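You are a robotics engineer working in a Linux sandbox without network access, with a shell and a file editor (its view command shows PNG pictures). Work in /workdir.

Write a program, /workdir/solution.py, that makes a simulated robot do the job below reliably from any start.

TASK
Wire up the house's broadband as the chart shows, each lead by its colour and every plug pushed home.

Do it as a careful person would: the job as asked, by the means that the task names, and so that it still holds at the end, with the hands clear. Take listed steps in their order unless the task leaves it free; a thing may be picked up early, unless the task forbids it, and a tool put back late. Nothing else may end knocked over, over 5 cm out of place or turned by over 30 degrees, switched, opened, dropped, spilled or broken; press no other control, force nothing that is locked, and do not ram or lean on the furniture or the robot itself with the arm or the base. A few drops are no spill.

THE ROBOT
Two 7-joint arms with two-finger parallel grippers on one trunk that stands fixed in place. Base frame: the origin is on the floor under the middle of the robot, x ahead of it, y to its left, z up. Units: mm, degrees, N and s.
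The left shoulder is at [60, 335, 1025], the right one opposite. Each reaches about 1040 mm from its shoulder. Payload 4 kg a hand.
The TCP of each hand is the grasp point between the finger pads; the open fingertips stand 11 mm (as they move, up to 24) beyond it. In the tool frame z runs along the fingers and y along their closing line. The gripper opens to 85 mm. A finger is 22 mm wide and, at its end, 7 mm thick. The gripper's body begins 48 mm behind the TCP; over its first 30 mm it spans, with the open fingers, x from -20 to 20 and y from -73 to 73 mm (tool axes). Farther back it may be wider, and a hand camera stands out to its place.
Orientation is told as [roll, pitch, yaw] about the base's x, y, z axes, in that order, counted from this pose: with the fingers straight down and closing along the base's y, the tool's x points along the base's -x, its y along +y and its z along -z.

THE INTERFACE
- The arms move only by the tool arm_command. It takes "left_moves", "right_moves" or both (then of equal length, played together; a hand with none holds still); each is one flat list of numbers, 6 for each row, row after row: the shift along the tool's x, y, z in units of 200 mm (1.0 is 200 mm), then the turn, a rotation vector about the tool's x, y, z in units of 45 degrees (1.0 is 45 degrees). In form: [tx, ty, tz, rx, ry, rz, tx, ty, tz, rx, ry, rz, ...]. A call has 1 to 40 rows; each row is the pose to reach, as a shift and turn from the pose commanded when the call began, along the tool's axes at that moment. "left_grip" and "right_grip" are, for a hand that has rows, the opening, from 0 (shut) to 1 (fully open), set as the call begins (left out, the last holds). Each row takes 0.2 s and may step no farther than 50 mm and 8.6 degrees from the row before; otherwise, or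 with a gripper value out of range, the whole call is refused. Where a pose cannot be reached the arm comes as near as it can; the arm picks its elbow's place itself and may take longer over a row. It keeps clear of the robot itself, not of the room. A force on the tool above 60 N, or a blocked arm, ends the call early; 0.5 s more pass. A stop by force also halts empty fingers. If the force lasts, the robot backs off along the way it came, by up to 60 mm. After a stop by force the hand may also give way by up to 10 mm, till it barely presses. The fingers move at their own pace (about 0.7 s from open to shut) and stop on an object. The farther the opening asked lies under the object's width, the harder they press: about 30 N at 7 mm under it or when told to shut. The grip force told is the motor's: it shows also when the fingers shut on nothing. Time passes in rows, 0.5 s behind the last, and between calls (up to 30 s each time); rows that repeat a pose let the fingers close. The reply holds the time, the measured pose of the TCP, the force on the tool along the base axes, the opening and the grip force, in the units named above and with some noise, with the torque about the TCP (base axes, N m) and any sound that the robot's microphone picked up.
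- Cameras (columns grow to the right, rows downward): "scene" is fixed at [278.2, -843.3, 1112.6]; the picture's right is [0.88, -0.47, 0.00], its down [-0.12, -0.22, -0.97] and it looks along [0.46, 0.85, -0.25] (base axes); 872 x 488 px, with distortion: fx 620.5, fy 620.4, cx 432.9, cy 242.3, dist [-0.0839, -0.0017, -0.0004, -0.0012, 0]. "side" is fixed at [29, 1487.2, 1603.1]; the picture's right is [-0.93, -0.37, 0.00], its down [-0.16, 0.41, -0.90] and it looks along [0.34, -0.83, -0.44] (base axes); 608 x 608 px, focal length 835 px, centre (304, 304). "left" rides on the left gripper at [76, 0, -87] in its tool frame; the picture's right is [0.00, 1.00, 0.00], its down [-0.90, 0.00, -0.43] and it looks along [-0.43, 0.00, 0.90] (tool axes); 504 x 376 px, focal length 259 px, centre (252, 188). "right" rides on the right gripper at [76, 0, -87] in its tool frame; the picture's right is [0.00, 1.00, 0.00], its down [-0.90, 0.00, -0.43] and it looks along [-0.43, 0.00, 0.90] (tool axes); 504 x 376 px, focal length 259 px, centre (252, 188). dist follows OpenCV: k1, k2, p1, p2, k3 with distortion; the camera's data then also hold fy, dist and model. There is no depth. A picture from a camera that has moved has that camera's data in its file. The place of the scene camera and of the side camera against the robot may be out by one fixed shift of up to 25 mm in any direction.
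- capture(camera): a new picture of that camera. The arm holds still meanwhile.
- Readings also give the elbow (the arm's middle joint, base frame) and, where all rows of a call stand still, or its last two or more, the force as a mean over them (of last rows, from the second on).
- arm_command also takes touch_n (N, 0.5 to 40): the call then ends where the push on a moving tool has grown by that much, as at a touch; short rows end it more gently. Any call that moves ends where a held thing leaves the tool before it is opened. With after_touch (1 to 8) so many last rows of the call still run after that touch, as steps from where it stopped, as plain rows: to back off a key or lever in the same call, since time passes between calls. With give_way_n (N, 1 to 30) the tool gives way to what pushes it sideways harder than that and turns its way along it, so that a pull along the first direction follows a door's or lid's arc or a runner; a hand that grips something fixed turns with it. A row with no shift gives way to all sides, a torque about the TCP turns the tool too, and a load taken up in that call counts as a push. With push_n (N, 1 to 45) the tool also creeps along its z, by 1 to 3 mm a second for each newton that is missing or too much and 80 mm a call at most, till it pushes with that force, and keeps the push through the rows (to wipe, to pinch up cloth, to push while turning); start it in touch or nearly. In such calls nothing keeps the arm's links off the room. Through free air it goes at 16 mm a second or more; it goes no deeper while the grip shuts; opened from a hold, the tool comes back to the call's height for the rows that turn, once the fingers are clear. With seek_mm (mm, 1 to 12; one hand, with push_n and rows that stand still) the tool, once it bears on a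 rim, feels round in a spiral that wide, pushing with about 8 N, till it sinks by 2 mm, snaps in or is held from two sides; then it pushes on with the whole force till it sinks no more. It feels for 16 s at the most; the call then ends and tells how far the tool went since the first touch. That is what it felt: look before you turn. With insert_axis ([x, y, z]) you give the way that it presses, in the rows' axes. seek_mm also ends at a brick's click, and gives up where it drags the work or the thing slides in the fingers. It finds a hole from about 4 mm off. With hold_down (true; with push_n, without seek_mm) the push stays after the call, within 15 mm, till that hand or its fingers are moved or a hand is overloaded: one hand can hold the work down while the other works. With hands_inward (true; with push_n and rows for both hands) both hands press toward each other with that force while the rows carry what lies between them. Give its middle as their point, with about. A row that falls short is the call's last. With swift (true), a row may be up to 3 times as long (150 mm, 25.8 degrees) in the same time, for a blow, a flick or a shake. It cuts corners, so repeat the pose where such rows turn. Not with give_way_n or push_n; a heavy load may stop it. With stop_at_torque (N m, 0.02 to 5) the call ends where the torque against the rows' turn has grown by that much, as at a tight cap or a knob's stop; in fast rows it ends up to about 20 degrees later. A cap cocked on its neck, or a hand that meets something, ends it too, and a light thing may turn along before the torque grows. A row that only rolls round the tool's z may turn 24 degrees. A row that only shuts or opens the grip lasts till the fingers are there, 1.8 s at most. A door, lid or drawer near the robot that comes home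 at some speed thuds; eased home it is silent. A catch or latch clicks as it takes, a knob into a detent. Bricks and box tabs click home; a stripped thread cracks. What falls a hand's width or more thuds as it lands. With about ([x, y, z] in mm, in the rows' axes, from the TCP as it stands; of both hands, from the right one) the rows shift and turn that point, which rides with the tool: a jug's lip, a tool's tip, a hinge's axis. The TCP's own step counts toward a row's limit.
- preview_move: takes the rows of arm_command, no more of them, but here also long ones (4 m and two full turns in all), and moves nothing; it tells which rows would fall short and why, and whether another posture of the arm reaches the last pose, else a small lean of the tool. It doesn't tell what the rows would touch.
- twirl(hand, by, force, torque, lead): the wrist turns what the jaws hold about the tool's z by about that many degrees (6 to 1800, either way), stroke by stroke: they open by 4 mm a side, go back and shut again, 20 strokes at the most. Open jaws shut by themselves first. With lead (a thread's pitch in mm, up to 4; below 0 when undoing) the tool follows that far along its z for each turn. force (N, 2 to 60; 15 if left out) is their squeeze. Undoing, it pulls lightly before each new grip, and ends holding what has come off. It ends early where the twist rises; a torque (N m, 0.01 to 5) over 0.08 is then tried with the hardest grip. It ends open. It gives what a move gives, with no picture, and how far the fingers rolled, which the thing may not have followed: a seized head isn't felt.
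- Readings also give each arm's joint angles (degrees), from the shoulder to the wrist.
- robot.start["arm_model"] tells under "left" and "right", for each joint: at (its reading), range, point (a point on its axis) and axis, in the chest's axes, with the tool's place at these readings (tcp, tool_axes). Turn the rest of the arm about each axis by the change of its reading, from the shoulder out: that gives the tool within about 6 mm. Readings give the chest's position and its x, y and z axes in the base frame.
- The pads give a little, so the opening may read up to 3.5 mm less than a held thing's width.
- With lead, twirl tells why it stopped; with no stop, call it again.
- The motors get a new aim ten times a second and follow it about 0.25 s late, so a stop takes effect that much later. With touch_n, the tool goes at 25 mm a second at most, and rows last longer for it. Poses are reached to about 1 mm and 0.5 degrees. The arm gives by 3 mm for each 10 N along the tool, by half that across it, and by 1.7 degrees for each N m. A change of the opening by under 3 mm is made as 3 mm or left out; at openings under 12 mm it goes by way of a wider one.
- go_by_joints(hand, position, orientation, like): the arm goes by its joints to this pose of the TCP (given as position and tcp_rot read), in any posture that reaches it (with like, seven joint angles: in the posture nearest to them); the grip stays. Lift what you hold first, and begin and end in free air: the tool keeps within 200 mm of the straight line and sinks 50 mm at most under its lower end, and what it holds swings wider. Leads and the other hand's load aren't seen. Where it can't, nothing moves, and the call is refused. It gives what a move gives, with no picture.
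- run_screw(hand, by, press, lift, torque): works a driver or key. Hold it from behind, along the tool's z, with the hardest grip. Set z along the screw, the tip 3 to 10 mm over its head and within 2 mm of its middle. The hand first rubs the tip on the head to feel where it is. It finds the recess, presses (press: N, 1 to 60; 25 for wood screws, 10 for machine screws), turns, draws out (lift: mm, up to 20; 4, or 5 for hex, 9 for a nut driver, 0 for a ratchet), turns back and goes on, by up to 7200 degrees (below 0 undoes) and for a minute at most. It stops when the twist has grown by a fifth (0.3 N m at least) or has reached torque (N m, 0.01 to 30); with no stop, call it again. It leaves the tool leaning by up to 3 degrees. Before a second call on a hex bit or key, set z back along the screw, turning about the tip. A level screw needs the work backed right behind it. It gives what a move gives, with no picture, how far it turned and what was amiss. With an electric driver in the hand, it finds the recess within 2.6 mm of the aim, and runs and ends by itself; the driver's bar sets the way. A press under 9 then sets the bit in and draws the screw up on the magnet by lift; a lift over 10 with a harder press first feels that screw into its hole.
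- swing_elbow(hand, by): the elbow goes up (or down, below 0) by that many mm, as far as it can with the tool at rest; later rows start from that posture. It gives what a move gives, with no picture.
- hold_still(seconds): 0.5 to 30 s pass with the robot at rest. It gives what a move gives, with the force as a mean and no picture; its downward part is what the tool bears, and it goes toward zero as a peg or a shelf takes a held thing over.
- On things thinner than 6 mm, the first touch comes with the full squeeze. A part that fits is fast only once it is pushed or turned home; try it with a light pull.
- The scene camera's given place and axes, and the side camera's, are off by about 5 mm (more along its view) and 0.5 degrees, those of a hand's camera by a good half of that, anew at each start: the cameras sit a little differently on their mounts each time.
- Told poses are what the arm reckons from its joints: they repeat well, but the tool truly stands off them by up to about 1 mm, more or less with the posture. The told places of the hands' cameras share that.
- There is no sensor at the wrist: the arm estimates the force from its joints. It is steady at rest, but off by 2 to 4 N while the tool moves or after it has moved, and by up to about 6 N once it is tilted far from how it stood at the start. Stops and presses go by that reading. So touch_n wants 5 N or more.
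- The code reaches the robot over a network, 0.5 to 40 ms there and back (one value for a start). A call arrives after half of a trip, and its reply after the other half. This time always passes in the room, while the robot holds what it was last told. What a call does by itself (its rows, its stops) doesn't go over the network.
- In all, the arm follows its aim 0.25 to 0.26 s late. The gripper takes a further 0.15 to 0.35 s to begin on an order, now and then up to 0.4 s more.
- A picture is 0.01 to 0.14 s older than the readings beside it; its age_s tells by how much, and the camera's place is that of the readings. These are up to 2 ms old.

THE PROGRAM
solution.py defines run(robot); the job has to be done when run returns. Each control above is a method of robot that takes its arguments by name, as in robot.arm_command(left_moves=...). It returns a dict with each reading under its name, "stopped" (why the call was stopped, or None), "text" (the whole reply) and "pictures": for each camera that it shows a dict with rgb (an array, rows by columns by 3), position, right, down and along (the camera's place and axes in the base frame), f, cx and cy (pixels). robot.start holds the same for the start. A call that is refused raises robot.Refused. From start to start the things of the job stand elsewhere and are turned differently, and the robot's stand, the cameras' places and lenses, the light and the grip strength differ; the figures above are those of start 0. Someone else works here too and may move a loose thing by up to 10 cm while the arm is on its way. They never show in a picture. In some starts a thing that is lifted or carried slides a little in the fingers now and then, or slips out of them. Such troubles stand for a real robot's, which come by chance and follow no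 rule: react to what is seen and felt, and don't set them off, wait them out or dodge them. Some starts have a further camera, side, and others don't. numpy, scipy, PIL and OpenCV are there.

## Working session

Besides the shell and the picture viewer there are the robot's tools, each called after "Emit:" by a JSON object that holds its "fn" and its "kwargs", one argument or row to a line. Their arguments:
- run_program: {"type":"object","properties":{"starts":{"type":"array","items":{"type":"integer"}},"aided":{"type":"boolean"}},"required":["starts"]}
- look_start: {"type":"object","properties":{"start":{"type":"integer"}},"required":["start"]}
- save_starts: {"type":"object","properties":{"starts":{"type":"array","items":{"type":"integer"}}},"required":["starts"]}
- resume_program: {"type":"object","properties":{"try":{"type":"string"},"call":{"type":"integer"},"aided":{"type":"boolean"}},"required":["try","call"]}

Start 0 reads:
time_s: 0.0
left_position: [490.8, 233.6, 1055.8]
left_tcp_rot: [0.1, 0.0, -0.1]
left_force: [0.0, 0.0, 0.0]
left_moment: [0.0, 0.0, 0.0]
left_grip_width: 85.2
left_grip_force: 0.0
left_joint angles: [-2.4, 19.9, -21.5, 81.9, 7.3, 79.6, 160.9]
left_elbow: [201.0, 342.2, 1421.1]
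right_position: [412.0, -205.0, 1106.7]
right_tcp_rot: [0.0, -0.1, -0.2]
right_force: [0.0, 0.0, 0.0]
right_moment: [0.0, 0.0, 0.0]
right_grip_width: 85.2
right_grip_force: 0.1
right_joint angles: [-31.8, 20.8, -72.9, 84.9, 19.8, 88.7, 139.4]
right_elbow: [177.1, -414.0, 1420.1]
chest position: [0.0, 0.0, 1024.7]
chest axes: [[1.0, -0.0004, 0.0], [0.0004, 1.0, 0.0], [0.0, 0.0, 1.0]]
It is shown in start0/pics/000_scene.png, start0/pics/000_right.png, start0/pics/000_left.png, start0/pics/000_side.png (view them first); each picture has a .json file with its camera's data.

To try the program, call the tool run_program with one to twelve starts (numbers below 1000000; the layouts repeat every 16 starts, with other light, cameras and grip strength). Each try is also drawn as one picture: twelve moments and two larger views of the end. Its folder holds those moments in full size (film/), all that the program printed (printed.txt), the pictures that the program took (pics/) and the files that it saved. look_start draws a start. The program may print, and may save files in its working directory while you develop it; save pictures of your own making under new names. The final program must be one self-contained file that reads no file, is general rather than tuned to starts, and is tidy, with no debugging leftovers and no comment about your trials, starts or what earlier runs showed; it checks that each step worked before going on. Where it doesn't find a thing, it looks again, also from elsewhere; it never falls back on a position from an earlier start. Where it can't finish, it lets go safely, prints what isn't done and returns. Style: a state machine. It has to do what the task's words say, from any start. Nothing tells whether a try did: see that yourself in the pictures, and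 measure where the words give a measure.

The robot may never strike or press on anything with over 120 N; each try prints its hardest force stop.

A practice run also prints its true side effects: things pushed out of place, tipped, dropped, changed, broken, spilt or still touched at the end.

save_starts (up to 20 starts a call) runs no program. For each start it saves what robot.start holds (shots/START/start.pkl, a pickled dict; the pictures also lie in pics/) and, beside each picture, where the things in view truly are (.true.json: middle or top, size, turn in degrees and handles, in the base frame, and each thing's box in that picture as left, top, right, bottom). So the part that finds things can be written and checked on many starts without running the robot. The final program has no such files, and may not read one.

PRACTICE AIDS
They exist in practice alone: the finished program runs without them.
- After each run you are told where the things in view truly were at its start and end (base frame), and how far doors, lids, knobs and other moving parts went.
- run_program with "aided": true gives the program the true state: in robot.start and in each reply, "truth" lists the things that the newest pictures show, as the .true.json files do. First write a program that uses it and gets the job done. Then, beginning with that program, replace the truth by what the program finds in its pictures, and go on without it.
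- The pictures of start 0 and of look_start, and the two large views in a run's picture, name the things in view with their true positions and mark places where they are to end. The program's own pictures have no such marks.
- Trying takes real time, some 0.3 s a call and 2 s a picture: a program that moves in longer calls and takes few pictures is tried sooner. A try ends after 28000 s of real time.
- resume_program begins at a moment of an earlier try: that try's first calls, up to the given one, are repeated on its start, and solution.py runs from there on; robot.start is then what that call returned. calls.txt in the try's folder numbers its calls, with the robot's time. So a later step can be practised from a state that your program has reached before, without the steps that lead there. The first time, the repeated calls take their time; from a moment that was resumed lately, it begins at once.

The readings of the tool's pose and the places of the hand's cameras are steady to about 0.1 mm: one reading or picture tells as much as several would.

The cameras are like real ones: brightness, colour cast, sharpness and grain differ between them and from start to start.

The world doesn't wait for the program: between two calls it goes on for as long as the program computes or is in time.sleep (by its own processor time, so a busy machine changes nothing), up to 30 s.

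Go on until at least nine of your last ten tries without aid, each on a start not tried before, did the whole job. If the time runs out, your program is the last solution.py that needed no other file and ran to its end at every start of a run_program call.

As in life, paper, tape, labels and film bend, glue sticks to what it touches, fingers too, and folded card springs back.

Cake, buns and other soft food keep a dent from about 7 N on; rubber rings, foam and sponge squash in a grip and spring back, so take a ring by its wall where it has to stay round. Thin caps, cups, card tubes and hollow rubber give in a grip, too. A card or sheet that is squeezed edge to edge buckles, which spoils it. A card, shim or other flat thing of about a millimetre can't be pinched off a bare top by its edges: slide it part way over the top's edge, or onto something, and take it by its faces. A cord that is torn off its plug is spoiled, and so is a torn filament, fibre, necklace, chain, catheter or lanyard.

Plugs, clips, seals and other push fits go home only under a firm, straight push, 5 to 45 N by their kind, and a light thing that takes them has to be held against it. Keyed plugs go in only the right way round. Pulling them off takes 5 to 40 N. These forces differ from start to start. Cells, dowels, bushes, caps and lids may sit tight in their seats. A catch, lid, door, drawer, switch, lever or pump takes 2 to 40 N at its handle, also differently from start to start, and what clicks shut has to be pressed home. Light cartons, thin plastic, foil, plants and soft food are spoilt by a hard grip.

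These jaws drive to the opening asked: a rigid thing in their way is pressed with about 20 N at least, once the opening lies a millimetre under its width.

```bash
cd /workdir; ls -laR . | head -60; for f in start0/pics/*.json; do echo $f; cat $f; echo; done; nproc; free -g; python3 -c "import cv2,scipy,numpy;print(cv2.__version__,scipy.__version__,numpy.__version__)"; pip list 2>/dev/null
```

```text
.:
total 16
drwxr-xr-x  4 agent agent 4096 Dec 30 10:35 .
drwxr-xr-x 22 root  root  4096 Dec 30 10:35 ..
drwxr-xr-x  2 agent agent 4096 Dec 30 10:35 pics
drwxr-xr-x  3 agent agent 4096 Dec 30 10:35 start0

./pics:
total 8
drwxr-xr-x 2 agent agent 4096 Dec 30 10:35 .
drwxr-xr-x 4 agent agent 4096 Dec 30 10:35 ..

./start0:
total 12
drwxr-xr-x 3 agent agent 4096 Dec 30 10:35 .
drwxr-xr-x 4 agent agent 4096 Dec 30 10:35 ..
drwxr-xr-x 2 agent agent 4096 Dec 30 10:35 pics

./start0/pics:
total 1620
drwxr-xr-x 2 agent agent   4096 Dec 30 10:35 .
drwxr-xr-x 3 agent agent   4096 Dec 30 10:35 ..
-rw-r--r-- 1 agent agent    195 Jan  1  1970 000_left.json
-rw-r--r-- 1 agent agent 288281 Jan  1  1970 000_left.png
-rw-r--r-- 1 agent agent    196 Jan  1  1970 000_right.json
-rw-r--r-- 1 agent agent 243982 Jan  1  1970 000_right.png
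-rw-r--r-- 1 agent agent    275 Jan  1  1970 000_scene.json
-rw-r--r-- 1 agent agent 630043 Jan  1  1970 000_scene.png
-rw-r--r-- 1 agent agent    197 Jan  1  1970 000_side.json
-rw-r--r-- 1 agent agent 463093 Jan  1  1970 000_side.png
start0/pics/000_left.json
{"position": [414.5, 234.3, 1141.9], "right": [0.0018, 1.0, -0.0006], "down": [0.9025, -0.0013, 0.4306], "along": [0.4307, -0.0012, -0.9025], "f": 259.4, "cx": 252.0, "cy": 188.0, "age_s": 0.047}
start0/pics/000_right.json
{"position": [335.3, -204.8, 1193.3], "right": [0.0038, 1.0, -0.0005], "down": [0.9018, -0.0032, 0.4321], "along": [0.4321, -0.0021, -0.9018], "f": 259.4, "cx": 252.0, "cy": 188.0, "age_s": 0.035}
start0/pics/000_scene.json
{"position": [278.2, -843.3, 1112.6], "right": [0.8814, -0.4723, 0.0], "down": [-0.12, -0.2239, -0.9672], "along": [0.4568, 0.8525, -0.254], "f": 620.5, "cx": 432.9, "cy": 242.3, "fy": 620.4, "dist": [-0.0839, -0.0017, -0.0004, -0.0012, 0], "model": "radial", "age_s": 0.019}
start0/pics/000_side.json
{"position": [29.0, 1487.2, 1603.1], "right": [-0.9273, -0.3743, 0.0], "down": [-0.1648, 0.4082, -0.8979], "along": [0.3361, -0.8326, -0.4402], "f": 835.2, "cx": 304.0, "cy": 304.0, "age_s": 0.041}
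2
               total        used        free      shared  buff/cache   available
Mem:               3           0           3           0           0           3
Swap:              0           0           0
4.12.0 1.16.1 2.3.5
```

View /workdir/start0/pics/000_scene.png

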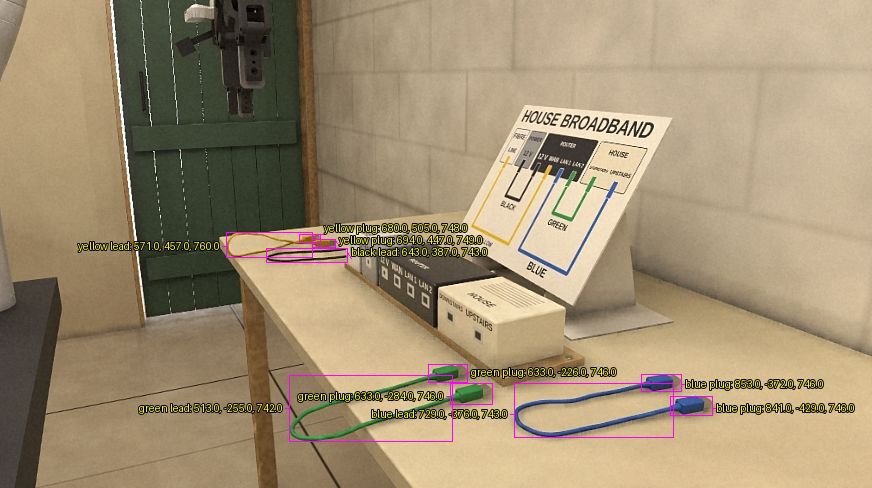

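View /workdir/start0/pics/000_right.png

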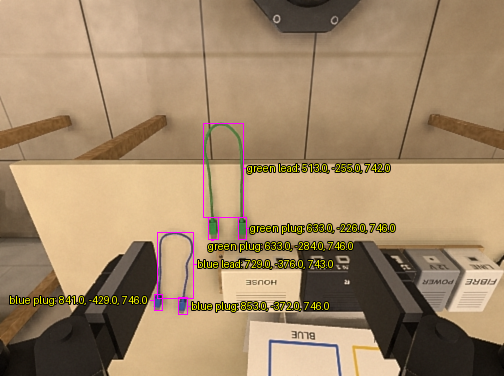

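View /workdir/start0/pics/000_left.png

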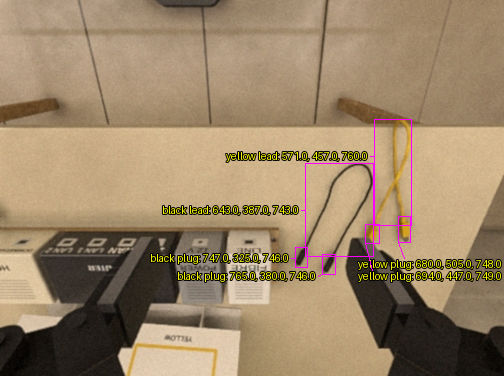

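View /workdir/start0/pics/000_side.png

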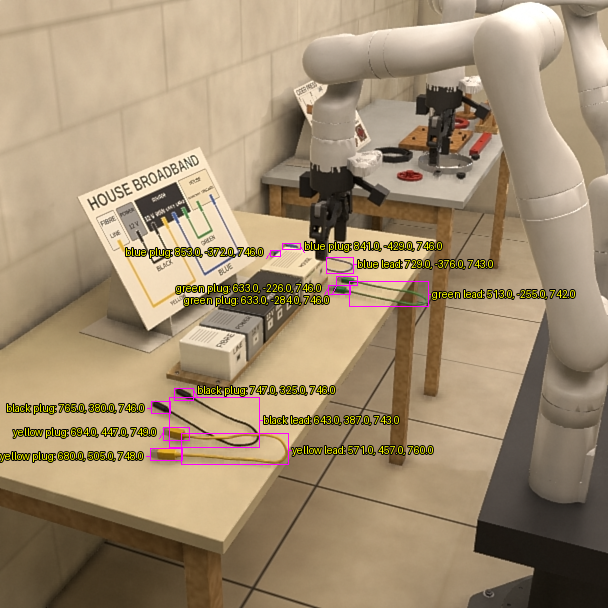

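Emit:
{"fn": "save_starts", "kwargs": {
  "starts": [0,1,2,3,4,5,6,7,8,9,10,11,12,13,14,15]
}}

```text
shots/0: start.pkl, pics/000_scene.true.json, pics/000_right.true.json, pics/000_left.true.json, pics/000_side.true.json
shots/1: start.pkl, pics/000_scene.true.json, pics/000_right.true.json, pics/000_left.true.json, pics/000_side.true.json
shots/2: start.pkl, pics/000_scene.true.json, pics/000_right.true.json, pics/000_left.true.json, pics/000_side.true.json
shots/3: start.pkl, pics/000_scene.true.json, pics/000_right.true.json, pics/000_left.true.json, pics/000_side.true.json
shots/4: start.pkl, pics/000_scene.true.json, pics/000_right.true.json, pics/000_left.true.json, pics/000_side.true.json
shots/5: start.pkl, pics/000_scene.true.json, pics/000_right.true.json, pics/000_left.true.json, pics/000_side.true.json
shots/6: start.pkl, pics/000_scene.true.json, pics/000_right.true.json, pics/000_left.true.json, pics/000_side.true.json
shots/7: start.pkl, pics/000_scene.true.json, pics/000_right.true.json, pics/000_left.true.json, pics/000_side.true.json
shots/8: start.pkl, pics/000_scene.true.json, pics/000_right.true.json, pics/000_left.true.json, pics/000_side.true.json
shots/9: start.pkl, pics/000_scene.true.json, pics/000_right.true.json, pics/000_left.true.json, pics/000_side.true.json
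shots/10: start.pkl, pics/000_scene.true.json, pics/000_right.true.json, pics/000_left.true.json, pics/000_side.true.json
shots/11: start.pkl, pics/000_scene.true.json, pics/000_right.true.json, pics/000_left.true.json, pics/000_side.true.json
shots/12: start.pkl, pics/000_scene.true.json, pics/000_right.true.json, pics/000_left.true.json, pics/000_side.true.json
shots/13: start.pkl, pics/000_scene.true.json, pics/000_right.true.json, pics/000_left.true.json, pics/000_side.true.json
shots/14: start.pkl, pics/000_scene.true.json, pics/000_right.true.json, pics/000_left.true.json, pics/000_side.true.json
shots/15: start.pkl, pics/000_scene.true.json, pics/000_right.true.json, pics/000_left.true.json, pics/000_side.true.json
```

```bash
cd /workdir; ls -R shots | head -40
```

```text
shots:
0
1
10
11
12
13
14
15
2
3
4
5
6
7
8
9

shots/0:
pics
start.pkl

shots/0/pics:
000_left.json
000_left.png
000_left.true.json
000_right.json
000_right.png
000_right.true.json
000_scene.json
000_scene.png
000_scene.true.json
000_side.json
000_side.png
000_side.true.json

shots/1:
pics
start.pkl
```

```bash
cd /workdir; cat shots/0/pics/000_scene.true.json; echo; cat shots/0/pics/000_left.true.json; echo; python3 -c "
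import pickle
d=pickle.load(open('shots/0/start.pkl','rb'))
for k,v in d.items():
    if k=='pictures':
        for c,p in v.items(): print(c,{a:(b if a!='rgb' else b.shape) for a,b in p.items()})
    else: print(k,':',v)
"
```

```text
{"time_s": 0.0, "things": [{"name": "yellow lead", "centre": [571.0, 457.0, 760.0], "corners": [[486.0, 445.0, 766.0], [670.0, 449.0, 752.0], [657.0, 497.0, 748.0], [486.0, 445.0, 766.0]], "top_z": 792.0, "box": [226, 232, 312, 257]}, {"name": "yellow plug", "centre": [680.0, 505.0, 748.0], "size": [16.0, 13.0, 53.0], "yaw": -157.0, "tilt": 90, "foot_top_z": [740.0, 756.0], "box": [299, 234, 320, 242]}, {"name": "yellow plug", "centre": [694.0, 447.0, 749.0], "size": [16.0, 13.0, 53.0], "yaw": -5.0, "tilt": 84, "foot_top_z": [739.0, 760.0], "box": [312, 239, 335, 247]}, {"name": "black lead", "centre": [643.0, 387.0, 743.0], "corners": [[726.0, 331.0, 746.0], [743.0, 386.0, 746.0], [572.0, 424.0, 742.0], [562.0, 393.0, 742.0]], "top_z": 746.0, "box": [266, 248, 347, 262]}, {"name": "black plug", "centre": [765.0, 380.0, 746.0], "size": [13.0, 13.0, 50.0], "yaw": -106.0, "tilt": 90, "foot_top_z": [740.0, 753.0]}, {"name": "black plug", "centre": [747.0, 325.0, 746.0], "size": [13.0, 13.0, 50.0], "yaw": -107.0, "tilt": 90, "foot_top_z": [740.0, 753.0]}, {"name": "blue lead", "centre": [729.0, -376.0, 743.0], "corners": [[817.0, -424.0, 746.0], [829.0, -367.0, 746.0], [666.0, -335.0, 742.0], [656.0, -387.0, 742.0]], "top_z": 746.0, "box": [514, 383, 673, 437]}, {"name": "blue plug", "centre": [853.0, -372.0, 746.0], "size": [16.0, 13.0, 53.0], "yaw": -102.0, "tilt": 90, "foot_top_z": [740.0, 753.0], "box": [641, 374, 681, 391]}, {"name": "blue plug", "centre": [841.0, -429.0, 746.0], "size": [16.0, 13.0, 53.0], "yaw": -102.0, "tilt": 90, "foot_top_z":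 [740.0, 753.0], "box": [670, 396, 712, 415]}, {"name": "green lead", "centre": [513.0, -255.0, 742.0], "corners": [[434.0, -274.0, 738.0], [609.0, -284.0, 746.0], [609.0, -226.0, 746.0], [434.0, -242.0, 738.0]], "top_z": 746.0, "box": [289, 375, 452, 441]}, {"name": "green plug", "centre": [633.0, -226.0, 746.0], "size": [16.0, 13.0, 53.0], "yaw": -90.0, "tilt": 90, "foot_top_z": [740.0, 753.0], "box": [428, 364, 467, 382]}, {"name": "green plug", "centre": [633.0, -284.0, 746.0], "size": [16.0, 13.0, 53.0], "yaw": -90.0, "tilt": 90, "foot_top_z": [740.0, 753.0], "box": [450, 383, 492, 404]}]}
{"time_s": 0.0, "things": [{"name": "yellow lead", "centre": [571.0, 457.0, 760.0], "corners": [[486.0, 445.0, 766.0], [670.0, 449.0, 752.0], [657.0, 497.0, 748.0], [486.0, 445.0, 766.0]], "top_z": 792.0, "box": [374, 119, 411, 225]}, {"name": "yellow plug", "centre": [680.0, 505.0, 748.0], "size": [16.0, 13.0, 53.0], "yaw": -157.0, "tilt": 90, "foot_top_z": [740.0, 756.0], "box": [398, 216, 410, 242]}, {"name": "yellow plug", "centre": [694.0, 447.0, 749.0], "size": [16.0, 13.0, 53.0], "yaw": -5.0, "tilt": 84, "foot_top_z": [739.0, 760.0], "box": [365, 224, 379, 243]}, {"name": "black lead", "centre": [643.0, 387.0, 743.0], "corners": [[726.0, 331.0, 746.0], [743.0, 386.0, 746.0], [572.0, 424.0, 742.0], [562.0, 393.0, 742.0]], "top_z": 746.0, "box": [305, 163, 373, 256]}, {"name": "black plug", "centre": [765.0, 380.0, 746.0], "size": [13.0, 13.0, 50.0], "yaw": -106.0, "tilt": 90, "foot_top_z": [740.0, 753.0], "box": [322, 254, 335, 274]}, {"name": "black plug", "centre": [747.0, 325.0, 746.0], "size": [13.0, 13.0, 50.0], "yaw": -107.0, "tilt": 90, "foot_top_z": [740.0, 753.0], "box": [295, 247, 307, 267]}, {"name": "blue lead", "centre": [729.0, -376.0, 743.0], "corners": [[817.0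, -424.0, 746.0], [829.0, -367.0, 746.0], [666.0, -335.0, 742.0], [656.0, -387.0, 742.0]], "top_z": 746.0}, {"name": "blue plug", "centre": [853.0, -372.0, 746.0], "size": [16.0, 13.0, 53.0], "yaw": -102.0, "tilt": 90, "foot_top_z": [740.0, 753.0]}, {"name": "blue plug", "centre": [841.0, -429.0, 746.0], "size": [16.0, 13.0, 53.0], "yaw": -102.0, "tilt": 90, "foot_top_z": [740.0, 753.0]}, {"name": "green lead", "centre": [513.0, -255.0, 742.0], "corners": [[434.0, -274.0, 738.0], [609.0, -284.0, 746.0], [609.0, -226.0, 746.0], [434.0, -242.0, 738.0]], "top_z": 746.0}, {"name": "green plug", "centre": [633.0, -226.0, 746.0], "size": [16.0, 13.0, 53.0], "yaw": -90.0, "tilt": 90, "foot_top_z": [740.0, 753.0]}, {"name": "green plug", "centre": [633.0, -284.0, 746.0], "size": [16.0, 13.0, 53.0], "yaw": -90.0, "tilt": 90, "foot_top_z": [740.0, 753.0]}]}
stopped : None
text : time_s: 0.0
left_position: [490.8, 233.6, 1055.8]
left_tcp_rot: [0.1, 0.0, -0.1]
left_force: [0.0, 0.0, 0.0]
left_moment: [0.0, 0.0, 0.0]
left_grip_width: 85.2
left_grip_force: 0.0
left_joint angles: [-2.4, 19.9, -21.5, 81.9, 7.3, 79.6, 160.9]
left_elbow: [201.0, 342.2, 1421.1]
right_position: [412.0, -205.0, 1106.7]
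right_tcp_rot: [0.0, -0.1, -0.2]
right_force: [0.0, 0.0, 0.0]
right_moment: [0.0, 0.0, 0.0]
right_grip_width: 85.2
right_grip_force: 0.1
right_joint angles: [-31.8, 20.8, -72.9, 84.9, 19.8, 88.7, 139.4]
right_elbow: [177.1, -414.0, 1420.1]
chest position: [0.0, 0.0, 1024.7]
chest axes: [[1.0, -0.0004, 0.0], [0.0004, 1.0, 0.0], [0.0, 0.0, 1.0]]
time_s : 0.0
left_position : [490.8, 233.6, 1055.8]
left_tcp_rot : [0.1, 0.0, -0.1]
left_force : [0.0, 0.0, 0.0]
left_moment : [0.0, 0.0, 0.0]
left_grip_width : 85.2
left_grip_force : 0.0
left_joint angles : [-2.4, 19.9, -21.5, 81.9, 7.3, 79.6, 160.9]
left_elbow : [201.0, 342.2, 1421.1]
right_position : [412.0, -205.0, 1106.7]
right_tcp_rot : [0.0, -0.1, -0.2]
right_force : [0.0, 0.0, 0.0]
right_moment : [0.0, 0.0, 0.0]
right_grip_width : 85.2
right_grip_force : 0.1
right_joint angles : [-31.8, 20.8, -72.9, 84.9, 19.8, 88.7, 139.4]
right_elbow : [177.1, -414.0, 1420.1]
chest position : [0.0, 0.0, 1024.7]
chest axes : [[1.0, -0.0004, 0.0], [0.0004, 1.0, 0.0], [0.0, 0.0, 1.0]]
scene {'position': array([ 278.2, -843.3, 1112.6]), 'right': array([ 0.8814, -0.4723,  0.    ]), 'down': array([-0.12  , -0.2239, -0.9672]), 'along': array([ 0.4568,  0.8525, -0.254 ]), 'f': 620.5, 'cx': 432.9, 'cy': 242.3, 'fy': 620.4, 'dist': array([-0.0839, -0.0017, -0.0004, -0.0012,  0.    ]), 'model': 'radial', 'age_s': 0.019, 'rgb': (488, 872, 3)}
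right {'position': array([ 335.3, -204.8, 1193.3]), 'right': array([ 3.8e-03,  1.0e+00, -5.0e-04]), 'down': array([ 0.9018, -0.0032,  0.4321]), 'along': array([ 0.4321, -0.0021, -0.9018]), 'f': 259.4, 'cx': 252.0, 'cy': 188.0, 'age_s': 0.035, 'rgb': (376, 504, 3)}
left {'position': array([ 414.5,  234.3, 1141.9]), 'right': array([ 1.8e-03,  1.0e+00, -6.0e-04]), 'down': array([ 0.9025, -0.0013,  0.4306]), 'along': array([ 0.4307, -0.0012, -0.9025]), 'f': 259.4, 'cx': 252.0, 'cy': 188.0, 'age_s': 0.047, 'rgb': (376, 504, 3)}
side {'position': array([  29. , 1487.2, 1603.1]), 'right': array([-0.9273, -0.3743,  0.    ]), 'down': array([-0.1648,  0.4082, -0.8979]), 'along': array([ 0.3361, -0.8326, -0.4402]), 'f': 835.2, 'cx': 304.0, 'cy': 304.0, 'age_s': 0.041, 'rgb': (608, 608, 3)}
arm_model : {'left': {'at': [-2.41, 19.9, -21.46, 81.87, 7.32, 79.63, 160.86], 'range': [[-175.0, 175.0], [-126.0, 126.0], [-175.0, 175.0], [2.0, 145.0], [-175.0, 175.0], [-117.0, 117.0], [-175.0, 175.0]], 'point': [[60.0, 330.0, -128.4], [59.8, 335.4, 0.0], [131.0, 344.7, 197.8], [200.6, 341.7, 396.4], [392.3, 268.3, 359.6], [490.6, 233.9, 340.5], [490.5, 233.9, 173.0]], 'axis': [[0.0, 0.0, -1.0], [-0.042, 0.9991, 0.0], [0.34, 0.0143, 0.9403], [0.3045, 0.9443, -0.1245], [0.9289, -0.3234, -0.1806], [0.3289, 0.9444, 0.0008], [-0.0003, 0.0009, -1.0]], 'slides': [False, False, False, False, False, False, False], 'tcp': [490.5, 234.0, 31.0], 'tool_axes': [[-1.0, 0.0012, 0.0003], [0.0012, 1.0, 0.0009], [-0.0003, 0.0009, -1.0]]}, 'right': {'at': [-31.76, 20.75, -72.9, 84.9, 19.81, 88.74, 139.37], 'range': [[-175.0, 175.0], [-126.0, 126.0], [-175.0, 175.0], [2.0, 145.0], [-175.0, 175.0], [-117.0, 117.0], [-175.0, 175.0]], 'point': [[60.0, -330.0, -128.4], [57.2, -334.6, 0.0], [117.2, -379.2, 196.7], [176.7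, -413.9, 395.6], [331.4, -274.0, 393.5], [411.9, -205.2, 391.3], [412.0, -204.9, 223.8]], 'axis': [[0.0, 0.0, 1.0], [0.5263, 0.8503, 0.0], [-0.3013, 0.1865, -0.9351], [-0.6052, 0.7204, 0.3387], [-0.7607, -0.6488, 0.0207], [-0.6489, 0.7608, -0.0002], [-0.0011, -0.0006, 1.0]], 'slides': [False, False, False, False, False, False, False], 'tcp': [412.1, -204.9, 81.8], 'tool_axes': [[-1.0, 0.003, -0.0011], [0.003, 1.0, 0.0006], [0.0011, 0.0006, -1.0]]}}
```

```bash
cd /workdir; mkdir -p view; python3 -c "
from PIL import Image
for g in range(4):
    ims=[Image.open(f'shots/{i}/pics/000_scene.png') for i in range(g*4,g*4+4)]
    print([i.size for i in ims])
    W=max(i.size[0] for i in ims);H=max(i.size[1] for i in ims)
    m=Image.new('RGB',(2*W,2*H))
    for k,i in enumerate(ims): m.paste(i,((k%2)*W,(k//2)*H))
    m.save(f'view/scene{g}.png')
"
```

```text
[(872, 488), (872, 488), (872, 488), (872, 488)]
[(872, 488), (872, 488), (872, 488), (872, 488)]
[(872, 488), (872, 488), (872, 488), (872, 488)]
[(872, 488), (872, 488), (872, 488), (872, 488)]
```

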